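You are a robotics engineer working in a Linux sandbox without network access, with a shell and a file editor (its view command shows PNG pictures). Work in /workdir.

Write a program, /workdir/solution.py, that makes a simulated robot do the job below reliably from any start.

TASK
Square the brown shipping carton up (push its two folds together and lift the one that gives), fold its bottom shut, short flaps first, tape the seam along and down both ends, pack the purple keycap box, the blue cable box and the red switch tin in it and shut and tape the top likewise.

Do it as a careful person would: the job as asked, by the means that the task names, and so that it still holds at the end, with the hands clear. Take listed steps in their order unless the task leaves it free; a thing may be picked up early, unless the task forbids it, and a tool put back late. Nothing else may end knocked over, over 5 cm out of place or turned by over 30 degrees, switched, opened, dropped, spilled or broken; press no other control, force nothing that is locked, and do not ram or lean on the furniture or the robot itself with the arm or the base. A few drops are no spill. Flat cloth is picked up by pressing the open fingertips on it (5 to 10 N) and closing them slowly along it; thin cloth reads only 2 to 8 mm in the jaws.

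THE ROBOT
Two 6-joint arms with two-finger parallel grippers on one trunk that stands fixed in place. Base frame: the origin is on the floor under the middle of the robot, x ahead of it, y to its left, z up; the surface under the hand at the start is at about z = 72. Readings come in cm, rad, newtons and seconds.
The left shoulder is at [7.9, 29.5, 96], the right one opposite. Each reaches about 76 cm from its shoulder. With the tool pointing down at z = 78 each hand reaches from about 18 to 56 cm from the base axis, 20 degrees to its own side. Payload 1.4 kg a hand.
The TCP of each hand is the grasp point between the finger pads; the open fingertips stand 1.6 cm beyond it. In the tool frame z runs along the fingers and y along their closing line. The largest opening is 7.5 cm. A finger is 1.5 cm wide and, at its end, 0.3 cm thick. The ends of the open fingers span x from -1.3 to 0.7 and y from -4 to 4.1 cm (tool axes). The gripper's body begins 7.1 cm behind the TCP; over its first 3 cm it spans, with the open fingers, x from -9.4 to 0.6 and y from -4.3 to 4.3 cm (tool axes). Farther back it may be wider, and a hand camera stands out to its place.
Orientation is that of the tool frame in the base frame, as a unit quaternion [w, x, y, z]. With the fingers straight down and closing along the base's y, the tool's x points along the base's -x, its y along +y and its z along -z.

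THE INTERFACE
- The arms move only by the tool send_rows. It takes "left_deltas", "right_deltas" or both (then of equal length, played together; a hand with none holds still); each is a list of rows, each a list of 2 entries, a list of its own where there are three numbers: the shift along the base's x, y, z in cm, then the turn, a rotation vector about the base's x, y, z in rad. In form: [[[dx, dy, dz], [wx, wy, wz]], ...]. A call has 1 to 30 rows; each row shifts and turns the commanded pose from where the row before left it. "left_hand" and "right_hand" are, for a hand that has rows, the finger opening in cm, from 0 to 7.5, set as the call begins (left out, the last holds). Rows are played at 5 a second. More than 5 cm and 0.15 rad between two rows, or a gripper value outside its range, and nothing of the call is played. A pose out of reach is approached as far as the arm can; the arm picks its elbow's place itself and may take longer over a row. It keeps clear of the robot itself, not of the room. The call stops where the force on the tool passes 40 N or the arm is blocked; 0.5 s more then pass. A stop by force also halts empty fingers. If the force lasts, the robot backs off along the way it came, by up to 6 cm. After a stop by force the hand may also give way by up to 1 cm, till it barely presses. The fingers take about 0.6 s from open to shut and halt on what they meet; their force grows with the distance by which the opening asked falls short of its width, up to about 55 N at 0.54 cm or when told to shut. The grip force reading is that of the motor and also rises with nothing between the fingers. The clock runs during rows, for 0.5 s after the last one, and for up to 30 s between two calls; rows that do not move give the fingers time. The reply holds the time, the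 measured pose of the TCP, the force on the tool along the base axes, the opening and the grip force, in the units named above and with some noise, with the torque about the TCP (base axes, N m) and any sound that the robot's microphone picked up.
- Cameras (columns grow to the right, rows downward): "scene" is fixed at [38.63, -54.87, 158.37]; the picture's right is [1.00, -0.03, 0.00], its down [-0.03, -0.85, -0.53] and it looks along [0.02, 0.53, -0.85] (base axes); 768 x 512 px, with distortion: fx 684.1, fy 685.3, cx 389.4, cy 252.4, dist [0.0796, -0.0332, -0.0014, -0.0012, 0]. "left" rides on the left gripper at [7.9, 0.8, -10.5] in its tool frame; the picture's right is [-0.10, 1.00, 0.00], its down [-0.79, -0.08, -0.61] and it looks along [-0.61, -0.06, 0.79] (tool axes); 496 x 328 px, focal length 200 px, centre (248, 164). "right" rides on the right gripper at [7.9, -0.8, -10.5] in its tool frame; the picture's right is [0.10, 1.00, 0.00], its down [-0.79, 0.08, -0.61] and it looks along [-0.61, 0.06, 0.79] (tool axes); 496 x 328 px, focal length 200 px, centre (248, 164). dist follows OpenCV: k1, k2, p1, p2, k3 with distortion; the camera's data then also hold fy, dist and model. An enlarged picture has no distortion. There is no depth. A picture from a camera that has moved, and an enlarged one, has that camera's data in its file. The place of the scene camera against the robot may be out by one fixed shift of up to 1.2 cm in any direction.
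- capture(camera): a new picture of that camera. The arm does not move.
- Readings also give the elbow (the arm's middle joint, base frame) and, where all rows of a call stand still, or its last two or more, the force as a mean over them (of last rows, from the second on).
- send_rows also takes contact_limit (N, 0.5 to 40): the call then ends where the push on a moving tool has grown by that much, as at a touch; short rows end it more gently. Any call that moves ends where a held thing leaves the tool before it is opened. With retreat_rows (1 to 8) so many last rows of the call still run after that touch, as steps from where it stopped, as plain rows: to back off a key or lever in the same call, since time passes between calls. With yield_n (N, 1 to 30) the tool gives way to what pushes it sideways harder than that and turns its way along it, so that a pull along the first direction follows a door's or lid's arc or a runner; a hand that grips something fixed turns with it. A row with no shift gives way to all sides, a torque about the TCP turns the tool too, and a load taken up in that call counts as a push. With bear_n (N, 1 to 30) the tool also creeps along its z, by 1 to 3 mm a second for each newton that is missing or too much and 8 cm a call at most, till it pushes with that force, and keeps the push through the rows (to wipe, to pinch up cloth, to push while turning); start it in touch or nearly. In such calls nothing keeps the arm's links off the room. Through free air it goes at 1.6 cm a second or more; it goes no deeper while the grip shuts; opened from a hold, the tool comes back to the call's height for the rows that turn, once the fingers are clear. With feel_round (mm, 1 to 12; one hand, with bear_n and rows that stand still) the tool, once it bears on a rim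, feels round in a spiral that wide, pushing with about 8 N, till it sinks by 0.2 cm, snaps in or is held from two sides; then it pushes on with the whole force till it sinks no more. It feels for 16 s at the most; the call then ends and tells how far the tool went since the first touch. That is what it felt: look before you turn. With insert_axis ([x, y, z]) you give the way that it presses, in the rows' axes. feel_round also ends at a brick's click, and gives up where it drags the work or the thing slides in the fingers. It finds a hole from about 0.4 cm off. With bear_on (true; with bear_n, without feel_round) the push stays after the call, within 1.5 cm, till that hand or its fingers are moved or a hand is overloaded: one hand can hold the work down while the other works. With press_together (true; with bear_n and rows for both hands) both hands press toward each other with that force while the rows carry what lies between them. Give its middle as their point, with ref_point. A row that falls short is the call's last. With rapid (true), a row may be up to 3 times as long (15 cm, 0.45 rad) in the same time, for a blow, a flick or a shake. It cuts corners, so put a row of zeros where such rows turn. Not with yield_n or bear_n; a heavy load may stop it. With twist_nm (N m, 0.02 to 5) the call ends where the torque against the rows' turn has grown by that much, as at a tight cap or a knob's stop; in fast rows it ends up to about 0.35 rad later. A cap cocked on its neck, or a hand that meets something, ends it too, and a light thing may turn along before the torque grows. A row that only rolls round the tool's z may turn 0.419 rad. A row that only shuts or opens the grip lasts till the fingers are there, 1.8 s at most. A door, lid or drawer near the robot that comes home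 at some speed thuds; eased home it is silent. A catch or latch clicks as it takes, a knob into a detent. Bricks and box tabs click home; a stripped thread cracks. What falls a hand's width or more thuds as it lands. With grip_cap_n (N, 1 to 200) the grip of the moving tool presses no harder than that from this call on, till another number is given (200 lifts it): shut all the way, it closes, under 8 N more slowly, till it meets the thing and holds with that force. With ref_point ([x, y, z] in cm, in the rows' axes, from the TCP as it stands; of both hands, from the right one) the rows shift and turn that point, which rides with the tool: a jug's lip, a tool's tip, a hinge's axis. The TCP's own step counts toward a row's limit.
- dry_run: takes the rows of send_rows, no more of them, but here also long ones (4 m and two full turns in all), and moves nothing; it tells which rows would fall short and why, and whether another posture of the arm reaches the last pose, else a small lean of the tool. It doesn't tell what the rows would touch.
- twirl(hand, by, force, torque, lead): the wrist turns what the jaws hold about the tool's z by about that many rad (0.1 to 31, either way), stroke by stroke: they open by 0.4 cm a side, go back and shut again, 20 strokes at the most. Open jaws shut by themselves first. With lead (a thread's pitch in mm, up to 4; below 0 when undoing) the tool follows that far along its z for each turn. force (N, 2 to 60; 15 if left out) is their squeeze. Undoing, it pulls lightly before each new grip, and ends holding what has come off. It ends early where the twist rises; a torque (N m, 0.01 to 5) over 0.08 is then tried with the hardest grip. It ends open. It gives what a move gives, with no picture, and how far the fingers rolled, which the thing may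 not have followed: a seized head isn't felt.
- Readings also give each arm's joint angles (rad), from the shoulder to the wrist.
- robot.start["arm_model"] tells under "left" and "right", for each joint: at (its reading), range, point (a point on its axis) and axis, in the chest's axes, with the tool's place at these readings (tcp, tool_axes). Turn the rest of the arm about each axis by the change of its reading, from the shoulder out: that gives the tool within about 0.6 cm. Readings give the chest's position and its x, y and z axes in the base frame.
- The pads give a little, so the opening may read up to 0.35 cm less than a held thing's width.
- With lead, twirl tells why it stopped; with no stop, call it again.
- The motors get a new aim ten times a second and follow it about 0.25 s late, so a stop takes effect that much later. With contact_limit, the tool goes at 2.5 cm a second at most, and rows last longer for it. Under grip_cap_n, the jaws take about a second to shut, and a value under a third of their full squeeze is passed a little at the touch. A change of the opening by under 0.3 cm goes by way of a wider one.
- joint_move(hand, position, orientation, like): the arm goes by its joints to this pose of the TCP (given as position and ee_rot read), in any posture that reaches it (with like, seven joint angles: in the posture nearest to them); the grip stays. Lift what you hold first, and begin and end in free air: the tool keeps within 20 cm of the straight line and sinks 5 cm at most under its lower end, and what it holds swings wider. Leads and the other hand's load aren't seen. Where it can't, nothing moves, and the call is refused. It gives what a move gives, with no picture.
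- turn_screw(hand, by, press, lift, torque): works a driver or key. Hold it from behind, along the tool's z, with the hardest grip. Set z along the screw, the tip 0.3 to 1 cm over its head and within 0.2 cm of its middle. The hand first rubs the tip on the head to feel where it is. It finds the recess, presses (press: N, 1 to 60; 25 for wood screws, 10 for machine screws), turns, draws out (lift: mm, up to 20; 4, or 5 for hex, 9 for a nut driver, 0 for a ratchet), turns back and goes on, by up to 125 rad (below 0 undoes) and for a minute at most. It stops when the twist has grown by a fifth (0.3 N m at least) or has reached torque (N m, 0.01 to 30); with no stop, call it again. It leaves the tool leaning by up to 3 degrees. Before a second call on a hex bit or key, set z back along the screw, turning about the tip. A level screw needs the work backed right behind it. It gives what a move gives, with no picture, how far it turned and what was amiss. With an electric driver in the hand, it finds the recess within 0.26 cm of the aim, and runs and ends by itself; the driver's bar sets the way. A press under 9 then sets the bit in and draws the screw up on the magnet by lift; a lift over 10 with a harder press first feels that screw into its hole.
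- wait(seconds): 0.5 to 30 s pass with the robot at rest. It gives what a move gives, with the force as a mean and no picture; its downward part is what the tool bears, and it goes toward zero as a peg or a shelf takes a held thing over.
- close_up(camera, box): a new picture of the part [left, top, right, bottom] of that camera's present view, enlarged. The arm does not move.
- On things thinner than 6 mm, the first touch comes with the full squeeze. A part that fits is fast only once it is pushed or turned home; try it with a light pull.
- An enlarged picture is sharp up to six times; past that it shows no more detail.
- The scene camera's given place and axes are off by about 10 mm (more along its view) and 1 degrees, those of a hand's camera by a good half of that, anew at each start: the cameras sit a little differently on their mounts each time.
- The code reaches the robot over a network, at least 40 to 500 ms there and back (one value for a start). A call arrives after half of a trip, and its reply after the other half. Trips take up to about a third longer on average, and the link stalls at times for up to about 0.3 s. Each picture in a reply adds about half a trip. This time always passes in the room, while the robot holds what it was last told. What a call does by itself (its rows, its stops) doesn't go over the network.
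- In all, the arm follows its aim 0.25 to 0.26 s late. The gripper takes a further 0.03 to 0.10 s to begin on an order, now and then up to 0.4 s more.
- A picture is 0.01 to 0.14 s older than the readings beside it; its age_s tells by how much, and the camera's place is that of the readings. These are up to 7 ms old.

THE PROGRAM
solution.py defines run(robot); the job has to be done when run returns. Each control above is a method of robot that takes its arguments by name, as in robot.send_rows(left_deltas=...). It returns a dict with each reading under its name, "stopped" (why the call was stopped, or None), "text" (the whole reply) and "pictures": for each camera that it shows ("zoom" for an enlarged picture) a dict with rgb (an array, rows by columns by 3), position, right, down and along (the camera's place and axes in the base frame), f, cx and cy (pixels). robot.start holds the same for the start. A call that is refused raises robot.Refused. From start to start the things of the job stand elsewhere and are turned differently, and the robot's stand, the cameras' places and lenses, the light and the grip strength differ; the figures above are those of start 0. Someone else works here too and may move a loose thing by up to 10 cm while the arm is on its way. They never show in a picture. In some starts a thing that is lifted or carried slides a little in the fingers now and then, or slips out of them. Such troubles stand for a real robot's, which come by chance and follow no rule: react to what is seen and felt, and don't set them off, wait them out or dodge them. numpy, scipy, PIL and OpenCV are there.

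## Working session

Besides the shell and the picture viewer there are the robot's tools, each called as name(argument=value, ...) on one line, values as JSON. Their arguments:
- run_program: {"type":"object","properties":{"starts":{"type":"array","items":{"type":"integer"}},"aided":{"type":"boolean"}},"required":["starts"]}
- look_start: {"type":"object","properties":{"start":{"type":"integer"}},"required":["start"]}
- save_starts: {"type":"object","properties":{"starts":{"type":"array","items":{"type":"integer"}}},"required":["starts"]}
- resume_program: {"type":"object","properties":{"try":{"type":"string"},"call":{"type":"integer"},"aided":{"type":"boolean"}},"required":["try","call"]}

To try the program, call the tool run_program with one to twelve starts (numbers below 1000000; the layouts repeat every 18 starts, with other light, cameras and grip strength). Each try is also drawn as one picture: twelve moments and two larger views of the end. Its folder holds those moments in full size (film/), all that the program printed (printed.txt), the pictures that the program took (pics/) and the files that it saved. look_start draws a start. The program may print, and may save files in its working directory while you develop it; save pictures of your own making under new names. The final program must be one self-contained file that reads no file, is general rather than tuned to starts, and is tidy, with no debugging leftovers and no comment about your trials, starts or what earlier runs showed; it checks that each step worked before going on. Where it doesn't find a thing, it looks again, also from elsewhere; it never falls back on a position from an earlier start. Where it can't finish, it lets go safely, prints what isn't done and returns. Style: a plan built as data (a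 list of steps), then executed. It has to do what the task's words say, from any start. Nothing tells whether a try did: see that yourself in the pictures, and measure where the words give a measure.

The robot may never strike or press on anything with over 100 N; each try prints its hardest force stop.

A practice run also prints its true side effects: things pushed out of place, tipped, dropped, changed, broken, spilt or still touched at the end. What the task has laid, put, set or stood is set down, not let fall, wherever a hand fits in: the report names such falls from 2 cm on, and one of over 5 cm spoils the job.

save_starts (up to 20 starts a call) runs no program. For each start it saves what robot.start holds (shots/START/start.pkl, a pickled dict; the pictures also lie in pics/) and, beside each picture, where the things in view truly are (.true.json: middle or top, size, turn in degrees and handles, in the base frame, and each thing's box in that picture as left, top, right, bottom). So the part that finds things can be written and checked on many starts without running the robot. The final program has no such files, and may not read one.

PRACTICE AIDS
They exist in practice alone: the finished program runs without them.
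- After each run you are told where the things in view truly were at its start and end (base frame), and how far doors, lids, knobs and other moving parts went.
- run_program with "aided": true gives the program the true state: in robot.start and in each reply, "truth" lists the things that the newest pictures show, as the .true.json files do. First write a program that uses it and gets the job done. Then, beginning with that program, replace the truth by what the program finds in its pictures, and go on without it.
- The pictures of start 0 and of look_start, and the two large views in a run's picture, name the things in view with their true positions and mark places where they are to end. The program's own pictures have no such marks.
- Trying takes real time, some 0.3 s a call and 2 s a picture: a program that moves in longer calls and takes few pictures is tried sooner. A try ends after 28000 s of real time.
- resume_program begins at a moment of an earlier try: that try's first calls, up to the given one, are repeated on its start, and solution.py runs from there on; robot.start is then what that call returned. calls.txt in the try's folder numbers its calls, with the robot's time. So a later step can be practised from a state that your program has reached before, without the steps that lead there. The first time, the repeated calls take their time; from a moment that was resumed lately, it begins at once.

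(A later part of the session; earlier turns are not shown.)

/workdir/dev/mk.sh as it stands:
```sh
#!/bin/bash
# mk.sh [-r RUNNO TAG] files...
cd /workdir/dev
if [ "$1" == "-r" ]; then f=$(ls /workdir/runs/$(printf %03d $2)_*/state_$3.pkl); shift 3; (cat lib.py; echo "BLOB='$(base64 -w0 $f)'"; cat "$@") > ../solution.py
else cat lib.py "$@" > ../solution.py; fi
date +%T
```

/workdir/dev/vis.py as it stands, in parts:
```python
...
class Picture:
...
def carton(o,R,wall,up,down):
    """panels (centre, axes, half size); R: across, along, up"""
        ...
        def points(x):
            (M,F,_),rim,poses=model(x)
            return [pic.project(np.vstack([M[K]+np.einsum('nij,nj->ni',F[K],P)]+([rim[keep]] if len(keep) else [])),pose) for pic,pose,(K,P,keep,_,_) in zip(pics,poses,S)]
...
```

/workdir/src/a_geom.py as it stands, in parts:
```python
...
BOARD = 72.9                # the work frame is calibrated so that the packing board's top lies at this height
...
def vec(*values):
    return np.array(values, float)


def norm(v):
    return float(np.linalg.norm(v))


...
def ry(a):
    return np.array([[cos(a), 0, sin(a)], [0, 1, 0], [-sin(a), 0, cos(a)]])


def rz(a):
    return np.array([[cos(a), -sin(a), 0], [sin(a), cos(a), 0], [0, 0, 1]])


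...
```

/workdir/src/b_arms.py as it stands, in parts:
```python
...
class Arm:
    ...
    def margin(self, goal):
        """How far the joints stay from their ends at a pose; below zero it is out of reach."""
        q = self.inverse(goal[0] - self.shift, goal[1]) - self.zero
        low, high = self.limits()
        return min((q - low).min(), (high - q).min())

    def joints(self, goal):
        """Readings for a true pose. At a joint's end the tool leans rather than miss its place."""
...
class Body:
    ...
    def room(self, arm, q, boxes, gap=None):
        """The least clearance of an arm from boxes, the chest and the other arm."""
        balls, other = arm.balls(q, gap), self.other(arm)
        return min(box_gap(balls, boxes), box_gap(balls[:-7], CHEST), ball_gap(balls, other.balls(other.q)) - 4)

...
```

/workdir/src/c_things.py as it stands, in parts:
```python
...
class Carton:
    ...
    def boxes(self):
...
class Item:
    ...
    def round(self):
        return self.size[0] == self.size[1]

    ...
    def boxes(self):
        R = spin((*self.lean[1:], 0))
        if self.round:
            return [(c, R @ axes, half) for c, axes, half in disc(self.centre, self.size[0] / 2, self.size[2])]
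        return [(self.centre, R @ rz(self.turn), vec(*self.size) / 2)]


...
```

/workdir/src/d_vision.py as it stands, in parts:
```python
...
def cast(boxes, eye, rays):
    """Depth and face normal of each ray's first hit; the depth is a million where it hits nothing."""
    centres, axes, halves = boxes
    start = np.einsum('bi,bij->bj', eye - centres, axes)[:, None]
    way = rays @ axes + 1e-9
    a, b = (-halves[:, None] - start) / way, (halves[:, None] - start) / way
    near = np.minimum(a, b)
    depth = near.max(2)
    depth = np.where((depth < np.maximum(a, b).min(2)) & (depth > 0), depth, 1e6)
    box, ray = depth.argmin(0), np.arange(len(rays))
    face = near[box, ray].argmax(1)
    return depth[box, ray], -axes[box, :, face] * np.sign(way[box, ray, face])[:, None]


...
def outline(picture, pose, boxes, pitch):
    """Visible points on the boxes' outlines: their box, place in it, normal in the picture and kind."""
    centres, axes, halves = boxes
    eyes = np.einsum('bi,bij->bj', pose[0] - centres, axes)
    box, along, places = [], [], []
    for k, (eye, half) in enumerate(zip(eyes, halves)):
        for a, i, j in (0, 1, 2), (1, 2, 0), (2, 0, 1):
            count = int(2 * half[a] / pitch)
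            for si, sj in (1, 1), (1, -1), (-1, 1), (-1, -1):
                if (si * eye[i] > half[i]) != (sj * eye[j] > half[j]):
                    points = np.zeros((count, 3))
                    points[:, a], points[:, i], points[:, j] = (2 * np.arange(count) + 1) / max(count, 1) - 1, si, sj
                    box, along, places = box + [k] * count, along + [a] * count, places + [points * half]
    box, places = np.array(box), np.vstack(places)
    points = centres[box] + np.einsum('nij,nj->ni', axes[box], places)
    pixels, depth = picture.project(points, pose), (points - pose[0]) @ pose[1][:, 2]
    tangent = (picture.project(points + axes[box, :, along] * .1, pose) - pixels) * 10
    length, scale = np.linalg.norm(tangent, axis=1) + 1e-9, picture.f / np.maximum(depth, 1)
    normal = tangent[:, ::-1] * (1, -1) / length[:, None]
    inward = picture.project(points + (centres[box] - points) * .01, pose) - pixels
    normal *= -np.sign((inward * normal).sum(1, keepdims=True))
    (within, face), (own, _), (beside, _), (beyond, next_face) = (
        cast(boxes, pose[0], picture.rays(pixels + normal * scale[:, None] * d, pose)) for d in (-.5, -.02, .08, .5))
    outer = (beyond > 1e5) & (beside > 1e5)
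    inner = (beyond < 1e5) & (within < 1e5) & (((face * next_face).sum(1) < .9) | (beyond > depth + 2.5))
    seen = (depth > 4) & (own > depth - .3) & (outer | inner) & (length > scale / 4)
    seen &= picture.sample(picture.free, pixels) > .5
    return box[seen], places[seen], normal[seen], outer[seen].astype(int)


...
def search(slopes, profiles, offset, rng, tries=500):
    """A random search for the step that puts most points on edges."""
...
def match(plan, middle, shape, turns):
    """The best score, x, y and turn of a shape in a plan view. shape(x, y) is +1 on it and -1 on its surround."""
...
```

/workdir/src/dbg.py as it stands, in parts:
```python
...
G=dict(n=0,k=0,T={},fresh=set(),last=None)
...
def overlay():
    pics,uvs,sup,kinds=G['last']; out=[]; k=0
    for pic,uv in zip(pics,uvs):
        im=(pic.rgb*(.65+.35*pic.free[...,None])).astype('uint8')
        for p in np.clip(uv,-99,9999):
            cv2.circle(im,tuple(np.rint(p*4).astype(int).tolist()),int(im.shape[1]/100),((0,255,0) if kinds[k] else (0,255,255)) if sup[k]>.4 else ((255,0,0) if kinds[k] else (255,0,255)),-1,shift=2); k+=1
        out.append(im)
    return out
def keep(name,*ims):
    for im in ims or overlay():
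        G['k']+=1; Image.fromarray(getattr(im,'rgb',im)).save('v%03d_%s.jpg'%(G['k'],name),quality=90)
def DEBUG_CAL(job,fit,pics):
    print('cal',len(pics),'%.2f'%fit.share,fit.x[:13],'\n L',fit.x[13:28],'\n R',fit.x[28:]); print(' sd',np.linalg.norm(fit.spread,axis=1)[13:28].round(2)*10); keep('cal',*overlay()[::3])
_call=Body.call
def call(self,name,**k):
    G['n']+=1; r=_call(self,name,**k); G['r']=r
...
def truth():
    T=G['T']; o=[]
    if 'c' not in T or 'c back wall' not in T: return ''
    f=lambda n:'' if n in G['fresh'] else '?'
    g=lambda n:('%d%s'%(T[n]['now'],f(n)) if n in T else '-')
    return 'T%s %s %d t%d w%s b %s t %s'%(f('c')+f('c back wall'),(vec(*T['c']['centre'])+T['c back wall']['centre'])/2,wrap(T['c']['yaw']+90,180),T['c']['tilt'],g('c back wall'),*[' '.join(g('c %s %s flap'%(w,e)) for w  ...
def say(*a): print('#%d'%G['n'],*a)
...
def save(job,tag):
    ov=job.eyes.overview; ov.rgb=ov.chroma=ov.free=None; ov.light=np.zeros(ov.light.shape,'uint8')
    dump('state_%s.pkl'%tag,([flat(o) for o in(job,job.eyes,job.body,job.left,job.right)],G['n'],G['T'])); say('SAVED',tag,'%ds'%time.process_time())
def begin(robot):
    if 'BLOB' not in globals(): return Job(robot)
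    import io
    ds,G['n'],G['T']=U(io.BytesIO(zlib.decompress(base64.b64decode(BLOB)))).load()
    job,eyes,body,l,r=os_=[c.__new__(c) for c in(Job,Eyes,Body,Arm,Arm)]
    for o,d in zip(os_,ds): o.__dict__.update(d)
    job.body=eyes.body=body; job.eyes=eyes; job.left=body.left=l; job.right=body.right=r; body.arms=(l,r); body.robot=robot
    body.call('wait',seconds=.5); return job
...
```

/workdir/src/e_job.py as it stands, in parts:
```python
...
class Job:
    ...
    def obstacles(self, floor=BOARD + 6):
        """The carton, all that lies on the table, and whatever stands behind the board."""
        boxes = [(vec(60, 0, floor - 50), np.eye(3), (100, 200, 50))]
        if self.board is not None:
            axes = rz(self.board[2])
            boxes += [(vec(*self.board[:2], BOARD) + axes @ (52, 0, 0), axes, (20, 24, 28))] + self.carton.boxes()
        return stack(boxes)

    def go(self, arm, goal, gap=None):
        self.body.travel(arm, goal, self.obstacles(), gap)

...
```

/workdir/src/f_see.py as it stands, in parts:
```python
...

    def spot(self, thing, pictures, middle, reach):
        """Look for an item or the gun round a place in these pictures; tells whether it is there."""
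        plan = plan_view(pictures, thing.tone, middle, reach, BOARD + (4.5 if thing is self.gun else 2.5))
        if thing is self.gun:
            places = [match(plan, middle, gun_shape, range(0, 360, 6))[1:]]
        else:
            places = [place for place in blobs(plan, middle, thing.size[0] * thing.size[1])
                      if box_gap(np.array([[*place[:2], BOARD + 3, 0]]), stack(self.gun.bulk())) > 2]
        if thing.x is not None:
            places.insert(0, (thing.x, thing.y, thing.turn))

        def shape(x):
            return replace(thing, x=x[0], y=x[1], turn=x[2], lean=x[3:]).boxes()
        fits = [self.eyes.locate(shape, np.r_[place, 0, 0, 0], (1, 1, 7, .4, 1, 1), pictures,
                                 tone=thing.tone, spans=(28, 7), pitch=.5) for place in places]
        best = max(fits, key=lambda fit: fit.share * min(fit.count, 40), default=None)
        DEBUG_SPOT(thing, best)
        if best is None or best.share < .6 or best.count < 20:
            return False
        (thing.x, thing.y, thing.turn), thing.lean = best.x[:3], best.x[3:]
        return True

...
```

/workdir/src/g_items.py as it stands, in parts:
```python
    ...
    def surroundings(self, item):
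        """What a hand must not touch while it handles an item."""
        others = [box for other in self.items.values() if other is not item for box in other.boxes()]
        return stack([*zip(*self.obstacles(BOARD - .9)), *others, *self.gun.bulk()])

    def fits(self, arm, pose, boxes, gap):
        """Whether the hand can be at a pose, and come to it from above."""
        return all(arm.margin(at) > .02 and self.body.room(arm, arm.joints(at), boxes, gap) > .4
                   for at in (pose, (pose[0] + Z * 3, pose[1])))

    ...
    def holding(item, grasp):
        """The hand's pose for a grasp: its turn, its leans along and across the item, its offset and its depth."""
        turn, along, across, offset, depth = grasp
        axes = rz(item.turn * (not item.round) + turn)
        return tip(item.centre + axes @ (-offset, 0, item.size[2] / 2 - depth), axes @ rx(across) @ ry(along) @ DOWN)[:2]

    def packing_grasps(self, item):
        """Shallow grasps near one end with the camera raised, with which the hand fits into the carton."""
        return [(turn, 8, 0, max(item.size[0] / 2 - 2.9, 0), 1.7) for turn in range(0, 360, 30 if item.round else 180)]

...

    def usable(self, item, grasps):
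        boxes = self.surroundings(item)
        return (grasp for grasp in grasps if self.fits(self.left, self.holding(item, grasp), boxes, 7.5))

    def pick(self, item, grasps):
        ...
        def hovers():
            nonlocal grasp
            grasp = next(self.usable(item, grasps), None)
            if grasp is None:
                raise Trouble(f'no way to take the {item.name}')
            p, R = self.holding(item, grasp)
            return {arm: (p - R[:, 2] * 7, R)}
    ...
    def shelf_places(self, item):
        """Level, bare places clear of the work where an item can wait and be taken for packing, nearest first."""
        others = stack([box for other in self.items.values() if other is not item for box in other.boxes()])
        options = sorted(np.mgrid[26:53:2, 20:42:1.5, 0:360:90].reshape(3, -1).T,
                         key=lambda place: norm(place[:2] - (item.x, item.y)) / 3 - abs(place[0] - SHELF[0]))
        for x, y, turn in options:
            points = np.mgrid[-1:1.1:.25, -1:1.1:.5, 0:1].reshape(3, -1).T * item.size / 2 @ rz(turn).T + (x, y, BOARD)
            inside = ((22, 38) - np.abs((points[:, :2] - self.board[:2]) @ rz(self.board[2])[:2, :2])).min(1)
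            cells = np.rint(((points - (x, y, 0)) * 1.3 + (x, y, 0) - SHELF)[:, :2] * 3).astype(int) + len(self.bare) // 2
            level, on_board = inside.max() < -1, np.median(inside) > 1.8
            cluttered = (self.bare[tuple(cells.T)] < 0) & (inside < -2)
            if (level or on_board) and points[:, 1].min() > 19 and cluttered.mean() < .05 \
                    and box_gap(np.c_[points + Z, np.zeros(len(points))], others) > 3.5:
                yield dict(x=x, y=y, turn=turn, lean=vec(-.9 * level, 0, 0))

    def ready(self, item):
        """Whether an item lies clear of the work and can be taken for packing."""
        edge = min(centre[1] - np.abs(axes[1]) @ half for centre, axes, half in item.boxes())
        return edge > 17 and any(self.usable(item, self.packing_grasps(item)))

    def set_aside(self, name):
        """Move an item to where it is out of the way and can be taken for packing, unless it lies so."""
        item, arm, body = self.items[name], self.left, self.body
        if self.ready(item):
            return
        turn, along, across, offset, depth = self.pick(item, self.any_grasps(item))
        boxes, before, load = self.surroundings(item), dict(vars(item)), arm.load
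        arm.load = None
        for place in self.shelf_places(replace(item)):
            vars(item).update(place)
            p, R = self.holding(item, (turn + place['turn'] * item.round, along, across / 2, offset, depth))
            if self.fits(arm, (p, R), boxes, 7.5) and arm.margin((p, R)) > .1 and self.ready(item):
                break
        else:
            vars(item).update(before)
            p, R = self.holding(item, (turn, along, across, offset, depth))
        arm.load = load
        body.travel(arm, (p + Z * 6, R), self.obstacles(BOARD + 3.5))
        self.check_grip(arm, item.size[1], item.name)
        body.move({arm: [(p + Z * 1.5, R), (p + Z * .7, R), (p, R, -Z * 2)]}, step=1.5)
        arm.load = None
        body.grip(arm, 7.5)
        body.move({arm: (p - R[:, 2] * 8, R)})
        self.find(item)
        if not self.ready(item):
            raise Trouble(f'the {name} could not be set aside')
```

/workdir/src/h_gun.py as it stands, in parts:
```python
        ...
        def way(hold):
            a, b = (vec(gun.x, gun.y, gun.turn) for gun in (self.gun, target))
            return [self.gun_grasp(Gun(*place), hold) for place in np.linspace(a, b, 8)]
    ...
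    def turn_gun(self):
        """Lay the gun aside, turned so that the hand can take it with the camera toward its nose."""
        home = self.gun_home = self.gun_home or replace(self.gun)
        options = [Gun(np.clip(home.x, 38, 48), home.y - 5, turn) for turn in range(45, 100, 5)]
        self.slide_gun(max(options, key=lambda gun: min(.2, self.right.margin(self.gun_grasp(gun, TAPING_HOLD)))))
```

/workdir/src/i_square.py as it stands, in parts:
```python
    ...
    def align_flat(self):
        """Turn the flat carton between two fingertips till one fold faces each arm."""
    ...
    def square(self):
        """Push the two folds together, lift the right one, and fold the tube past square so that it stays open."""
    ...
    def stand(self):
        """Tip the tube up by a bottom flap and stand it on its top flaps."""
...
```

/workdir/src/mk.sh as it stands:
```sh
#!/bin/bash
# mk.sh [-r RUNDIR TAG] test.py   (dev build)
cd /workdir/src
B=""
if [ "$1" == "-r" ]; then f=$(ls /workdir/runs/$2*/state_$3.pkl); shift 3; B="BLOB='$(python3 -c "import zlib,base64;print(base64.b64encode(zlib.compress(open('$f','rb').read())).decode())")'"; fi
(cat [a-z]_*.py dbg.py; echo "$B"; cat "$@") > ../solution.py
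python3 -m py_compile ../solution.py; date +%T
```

View /workdir/tmp/s.png

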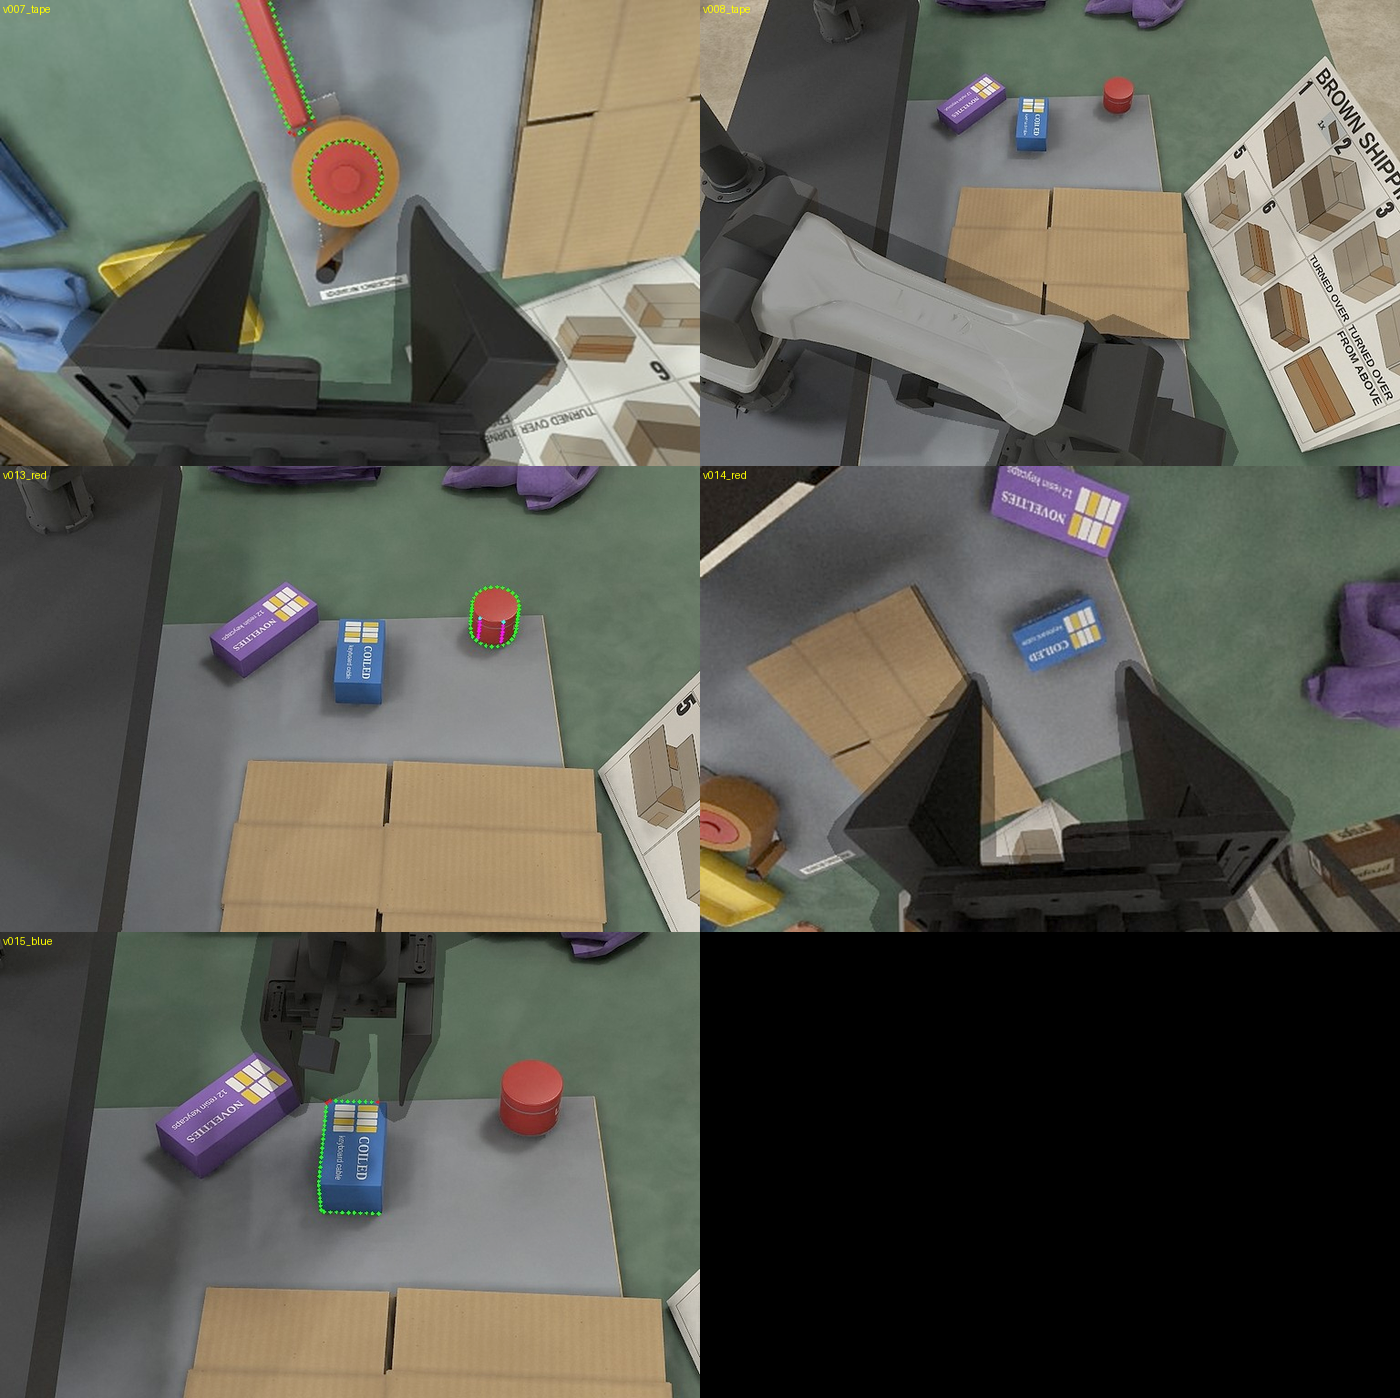

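```bash
cd /workdir/src; cat > ed.py <<'E'
import glob,sys
def sub(a,b):
    hit=[f for f in sorted(glob.glob('/workdir/src/[a-z]_*.py'))+['/workdir/src/dbg.py'] if a in open(f).read()]
    if len(hit)!=1 or open(hit[0]).read().count(a)!=1: print('!! NOT UNIQUE',hit,a[:70]); return
    s=open(hit[0]).read(); open(hit[0],'w').write(s.replace(a,b))
def method(text):
    """replace the method or function of the same name"""
    import re
    text=text.strip('\n'); m=re.match(r'( *)def (\w+)\(',text); ind,name=m.groups()
    pat=re.compile(r'^%sdef %s\(.*?(?=\n+ {0,%d}\S|\n*\Z)'%(ind,name,len(ind)),re.S|re.M)
    hit=[f for f in sorted(glob.glob('/workdir/src/[a-z]_*.py')) if pat.search(open(f).read())]
    if len(hit)!=1 or len(pat.findall(open(hit[0]).read()))!=1: print('!! NOT UNIQUE',hit,name); return
    s=open(hit[0]).read(); open(hit[0],'w').write(pat.sub(lambda _:text,s))
E
python3 - <<'E'
from ed import *
sub("np.sign(way[box, ray, face])[:, None]\n","np.sign(way[box, ray, face])[:, None], box\n")
sub("Depth and face normal of each","Depth, face normal and box of each")
sub("(within, face), (own, _), (beside, _), (beyond, next_face) = (","(within, face, _), (own, _, hit), (beside, _, _), (beyond, next_face, _) = (")
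sub("(own > depth - .3) &","((own > depth - .3) | (hit == box)) &")
sub("""            boxes += [(vec(*self.board[:2], BOARD) + axes @ (52, 0, 0), axes, (20, 24, 28))] + self.carton.boxes()""",
"""            behind = vec(*self.board[:2], BOARD) + axes @ (X * 25 + ry(25) @ (10, 0, 15))
            boxes += [(behind, axes @ ry(25), (10, 24, 15))] + self.carton.boxes()""")
sub("""np.r_[place, 0, 0, 0], (1, 1, 7, .4, 1, 1), pictures,
                                 tone""","""np.r_[place, self.ground(place), 0, 0], (1, 1, 7, .07, 1, 1), pictures,
                                 tone""")
sub("""    def spot(self""",'''    def inside_board(self, points):
        return ((22, 38) - np.abs((np.atleast_2d(points)[:, :2] - self.board[:2]) @ rz(self.board[2])[:2, :2])).min(1)

    def ground(self, place):
        """The height from the board's top at which a thing rests."""
        return float(np.interp(self.inside_board(place)[0], (-4, -.3, 0), (-.9, -.1, 0)))

    def spot(self''')
sub("inside = ((22, 38) - np.abs((points[:, :2] - self.board[:2]) @ rz(self.board[2])[:2, :2])).min(1)","inside = self.inside_board(points)")
sub("def fits(self, arm, pose, boxes, gap):","def fits(self, arm, pose, boxes, gap, spare=0):")
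sub("arm.margin(at) > .02 and self.body.room(arm, arm.joints(at), boxes, gap) > .4","arm.margin(at) > .02 + spare / 8 and self.body.room(arm, arm.joints(at), boxes, gap) > .4 + spare / 2")
sub("def usable(self, item, grasps):","def usable(self, item, grasps, spare=0):")
sub("self.holding(item, grasp), boxes, 7.5))","self.holding(item, grasp), boxes, 7.5, spare))")
sub("def ready(self, item):","def ready(self, item, spare=0):")
sub("self.packing_grasps(item)))","self.packing_grasps(item), spare))")
sub("and self.ready(item):\n                break","and self.ready(item, 1):\n                break")
sub("self.obstacles(BOARD - .9)","self.obstacles(BOARD - 1.5)")
sub("""            grasp = next(self.usable(item, grasps), None)""","""            grasp = next(self.usable(item, grasps, .5), None) or next(self.usable(item, grasps), None)""")
sub("    print('cal',len(pics),'%.2f'%fit.share,fit.x[:13],'\\n L',fit.x[13:28],'\\n R',fit.x[28:]); print(' sd',np.linalg.norm(fit.spread,axis=1)[13:28].round(2)*10); keep('cal',*overlay()[::3])","    say('cal',len(pics),'%.2f'%fit.share,fit.x[:6],fit.x[13:19],fit.x[28:34],truth()[:28])")
E
cat > t2.py <<'E'
def run(robot):
    job=begin(robot)
    for n in sorted(job.items,key=lambda n:job.items[n].x): job.set_aside(n)
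    save(job,'b'); job.go(job.left,job.left.away); G['v']=1; job.turn_gun(); save(job,'c'); job.align_flat(); save(job,'d'); job.square(); save(job,'e'); job.stand(); save(job,'f')
E
./mk.sh -r 044 a t2.py
```

```text
03:13:37
```

resume_program(try="runs/044_start0", call=46, aided=true)

```text
start 0: the program ran to its end; ended at 304 s after 80 calls; force stops 0; side effects: none; picture: runs/045_start0/film.png
truly, at the start (base frame, cm): brown shipping carton middle [34.6, -6.6, 73.1], turned -4.0 degrees; purple keycap box middle [26.4, 23.6, 74.4], turned -135.0 degrees; brown shipping carton inside top [34.2, -10.8, 80.7], turned -4.0 degrees; blue cable box middle [37.0, 18.3, 74.7], turned -94.0 degrees; red switch tin middle [52.0, 24.0, 75.0], turned 99.0 degrees; brown shipping carton left wall middle [31.6, -6.4, 73.7], turned to 2.0 degrees (shut 90.0, open 0.0); brown shipping carton left bottom flap middle [30.9, -14.6, 73.7], turned to 0.0 degrees (shut 90.0, open 0.0); brown shipping carton left top flap middle [32.2, 1.8, 73.7], turned to 0.0 degrees (shut 90.0, open 0.0); brown shipping carton front bottom flap middle [33.9, -15.2, 73.1], turned to 0.0 degrees (shut 90.0, open 0.0); packing board middle [36.2, -11.7, 72.4], turned -90.0 degrees; brown shipping carton front top flap middle [35.2, 2.0, 73.1], turned to 0.0 degrees (shut 90.0, open 0.0); brown shipping carton back wall middle [49.5, -7.8, 74.0], turned to 178.0 degrees (shut 90.0, open 0.0); brown shipping carton back bottom flap middle [48.8, -16.4, 74.0], turned to 0.0 degrees (shut 90.0, open 0.0); brown shipping carton back top flap middle [50.2, 0.8, 74.0], turned to 0.0 degrees (shut 90.0, open 0.0); red tape gun middle [34.7, -40.5, 75.8], turned 5.0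 degrees; folded purple t-shirt middle [29.5, 59.9, 75.1], turned -89.0 degrees
truly, at the end (base frame, cm): brown shipping carton middle [39.0, -3.7, 85.3], turned -83.0 degrees; purple keycap box middle [26.4, 23.6, 74.4], turned -135.0 degrees; brown shipping carton inside top [46.6, -2.8, 89.5], turned -83.0 degrees; blue cable box middle [52.2, 36.5, 73.8], turned -89.0 degrees; red switch tin middle [52.0, 24.0, 75.0], turned 99.0 degrees; brown shipping carton back bottom flap middle [53.9, -6.9, 93.9], turned to 1.3 degrees (shut 90.0, open 0.0); brown shipping carton right bottom flap middle [47.8, -15.9, 93.5], turned to -0.1 degrees (shut 90.0, open 0.0); brown shipping carton front bottom flap middle [39.0, -3.7, 93.9], turned to 0.4 degrees (shut 90.0, open 0.0); brown shipping carton left wall middle [45.2, 5.3, 85.3], turned to 70.2 degrees (shut 90.0, open 0.0); brown shipping carton left bottom flap middle [45.2, 5.3, 93.5], turned to 0.0 degrees (shut 90.0, open 0.0); brown shipping carton back wall middle [54.0, -6.9, 85.3], turned to 109.8 degrees (shut 90.0, open 0.0); brown shipping carton right wall middle [47.8, -15.9, 85.3], turned to 70.2 degrees (shut 90.0, open 0.0); brown shipping carton left top flap middle [45.2, 5.3, 77.1], turned to -0.8 degrees (shut 90.0, open 0.0); brown shipping carton right top flap middle [47.8, -15.9, 77.1], turned to 0.0 degrees (shut 90.0, open 0.0); brown shipping carton back top flap middle [53.9, -6.9, 76.7], turned to 0.9 degrees (shut 90.0, open 0.0); brown shipping carton front top flap middle [39.1, -3.7, 76.7], turned to 1.5 degrees (shut 90.0, open 0.0)
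truly, parts that move: brown shipping carton left wall turns from 90 (shut) to 0 (open) degrees: 2 at the start, 2 to 134.2 on the way, 70.2 at the end; brown shipping carton left bottom flap turns from 90 (shut) to 0 (open) degrees: 0 at the start, 0 to 0 on the way, 0 at the end; brown shipping carton left top flap turns from 90 (shut) to 0 (open) degrees: 0 at the start, -0.8 to 0 on the way, -0.8 at the end; brown shipping carton front bottom flap turns from 90 (shut) to 0 (open) degrees: 0 at the start, 0 to 0.4 on the way, 0.4 at the end; brown shipping carton front top flap turns from 90 (shut) to 0 (open) degrees: 0 at the start, 0 to 6.4 on the way, 1.5 at the end; brown shipping carton back wall turns from 90 (shut) to 0 (open) degrees: 178 at the start, 45.8 to 178 on the way, 109.8 at the end; brown shipping carton back bottom flap turns from 90 (shut) to 0 (open) degrees: 0 at the start, -3.6 to 5 on the way, 1.3 at the end; brown shipping carton back top flap turns from 90 (shut) to 0 (open) degrees: 0 at the start, -0.1 to 0.9 on the way, 0.9 at the end
#61 SAVED b 0s
#65 spot tape [ 37.5 -39.3   5.7  -0.    0.    0. ] 0.90 62 [34.7, -40.5, 75.8] 5.0
#74 spot tape [ 37.8 -43.9  45.1  -0.    0.    0. ] 0.92 65 [37.2, -46.5, 75.8] 45.0
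#74 SAVED c 1s
#79 see [41.6 -7.5 73.5] 85 w178 [ 0. -0. -0. -1.] 0.95 169 T [42.  -7.2 73.5] 86 t0 w178 b 0? 0 0 0 t - 0 0 0
#86 see [ 42.6 -11.2  73.8] 2 w177 [ 0. -1. -0. -0.] 1.00 113 T?? [ 43.  -10.6  73.5] 3 t0 w178? b 0? 0? 0? 0? t - 0? 0? 0?
#86 SAVED d 1s
#91 see [ 42.6 -11.   73.5] 2 w178 [ 0. -1.  0.  1.] 0.98 167 T [ 43.  -10.6  73.5] 3 t0 w178 b 0 0 0 0 t 0? 0 0 0
#94 touch -0.22279231946977518 -0.31246879802623084
#96 10 35.97 [ 0.1 11.3 -0.2] [ -0.4 -24.7  -0.3] [-0.1 10.7  0.1] T [43.  -9.8 73.5] 3 t0 w178 b 0 0 0 0 t
#97 18 35.53 [ 0.3 11.4 -0.2] [ -0.7 -24.1   0.6] [-0.1 17.8  2.7] T [43.  -9.5 73.9] 2 t1 w178 b 0 0 0 0 t
#98 23 35.26 [ 0.4 11.4 -0.1] [ -0.8 -23.9   0.8] [-0.2 22.5  1.9] T [43.  -9.4 74.1] 2 t2 w178 b 0 0 0 0 t
#99 28 34.98 [ 0.4 11.3 -0.1] [ -0.9 -23.7   0.8] [-0.3 27.2  1.5] T [43.  -9.3 74. ] 2 t0 w174 b 0 0 0 0 t
#101 T [42.5 -0.7 80.8] 3 t1 w79 b 0 0 0 0 t 0? 0 0 0
#104 T [42.2  3.4 78.7] 4 t0 w45 b 0 0 0 0 t 0? 0 0 0
#108 see [42.2 -2.2 80.8] 3 w90 [-1. -1.  0.  1.] 0.81 141 T [42.5 -1.6 80.8] 4 t0 w88 b 0 0 0 0 t 0 0 0 0
#108 SAVED e 2s
#112 see [42.2 -2.1 80.9] 3 w88 [-1. -1.  0.  1.] 0.87 269 T [42.5 -1.6 80.8] 4 t0 w88 b 0 0 0 0 t 0? 0 0 0
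#115 pinch 0.28 T [54.1 -0.9 85.4] 3 t37 w94 b 0 -3 0 0 t 0 0 0 3
#117 70 T [41.  -7.1 86.6] 7 t71 w119 b 0 5 0 0 t 0 0 0 6
#123 see [46.2 -8.8 85.3] 3 w93 [ 0.  0. -0. -3.] 0.29 208 T [46.5 -5.3 85.3] 7 t90 w109 b 0 1 0 0 t 0 0 0 1
#126 see [46.1 -5.6 85.2] 6 w110 [-1.  0. -1.  1.] 0.78 370 T [46.5 -5.3 85.3] 7 t90 w109 b 0 1 0 0 t 0 0 0 1
#126 SAVED f 3s
```

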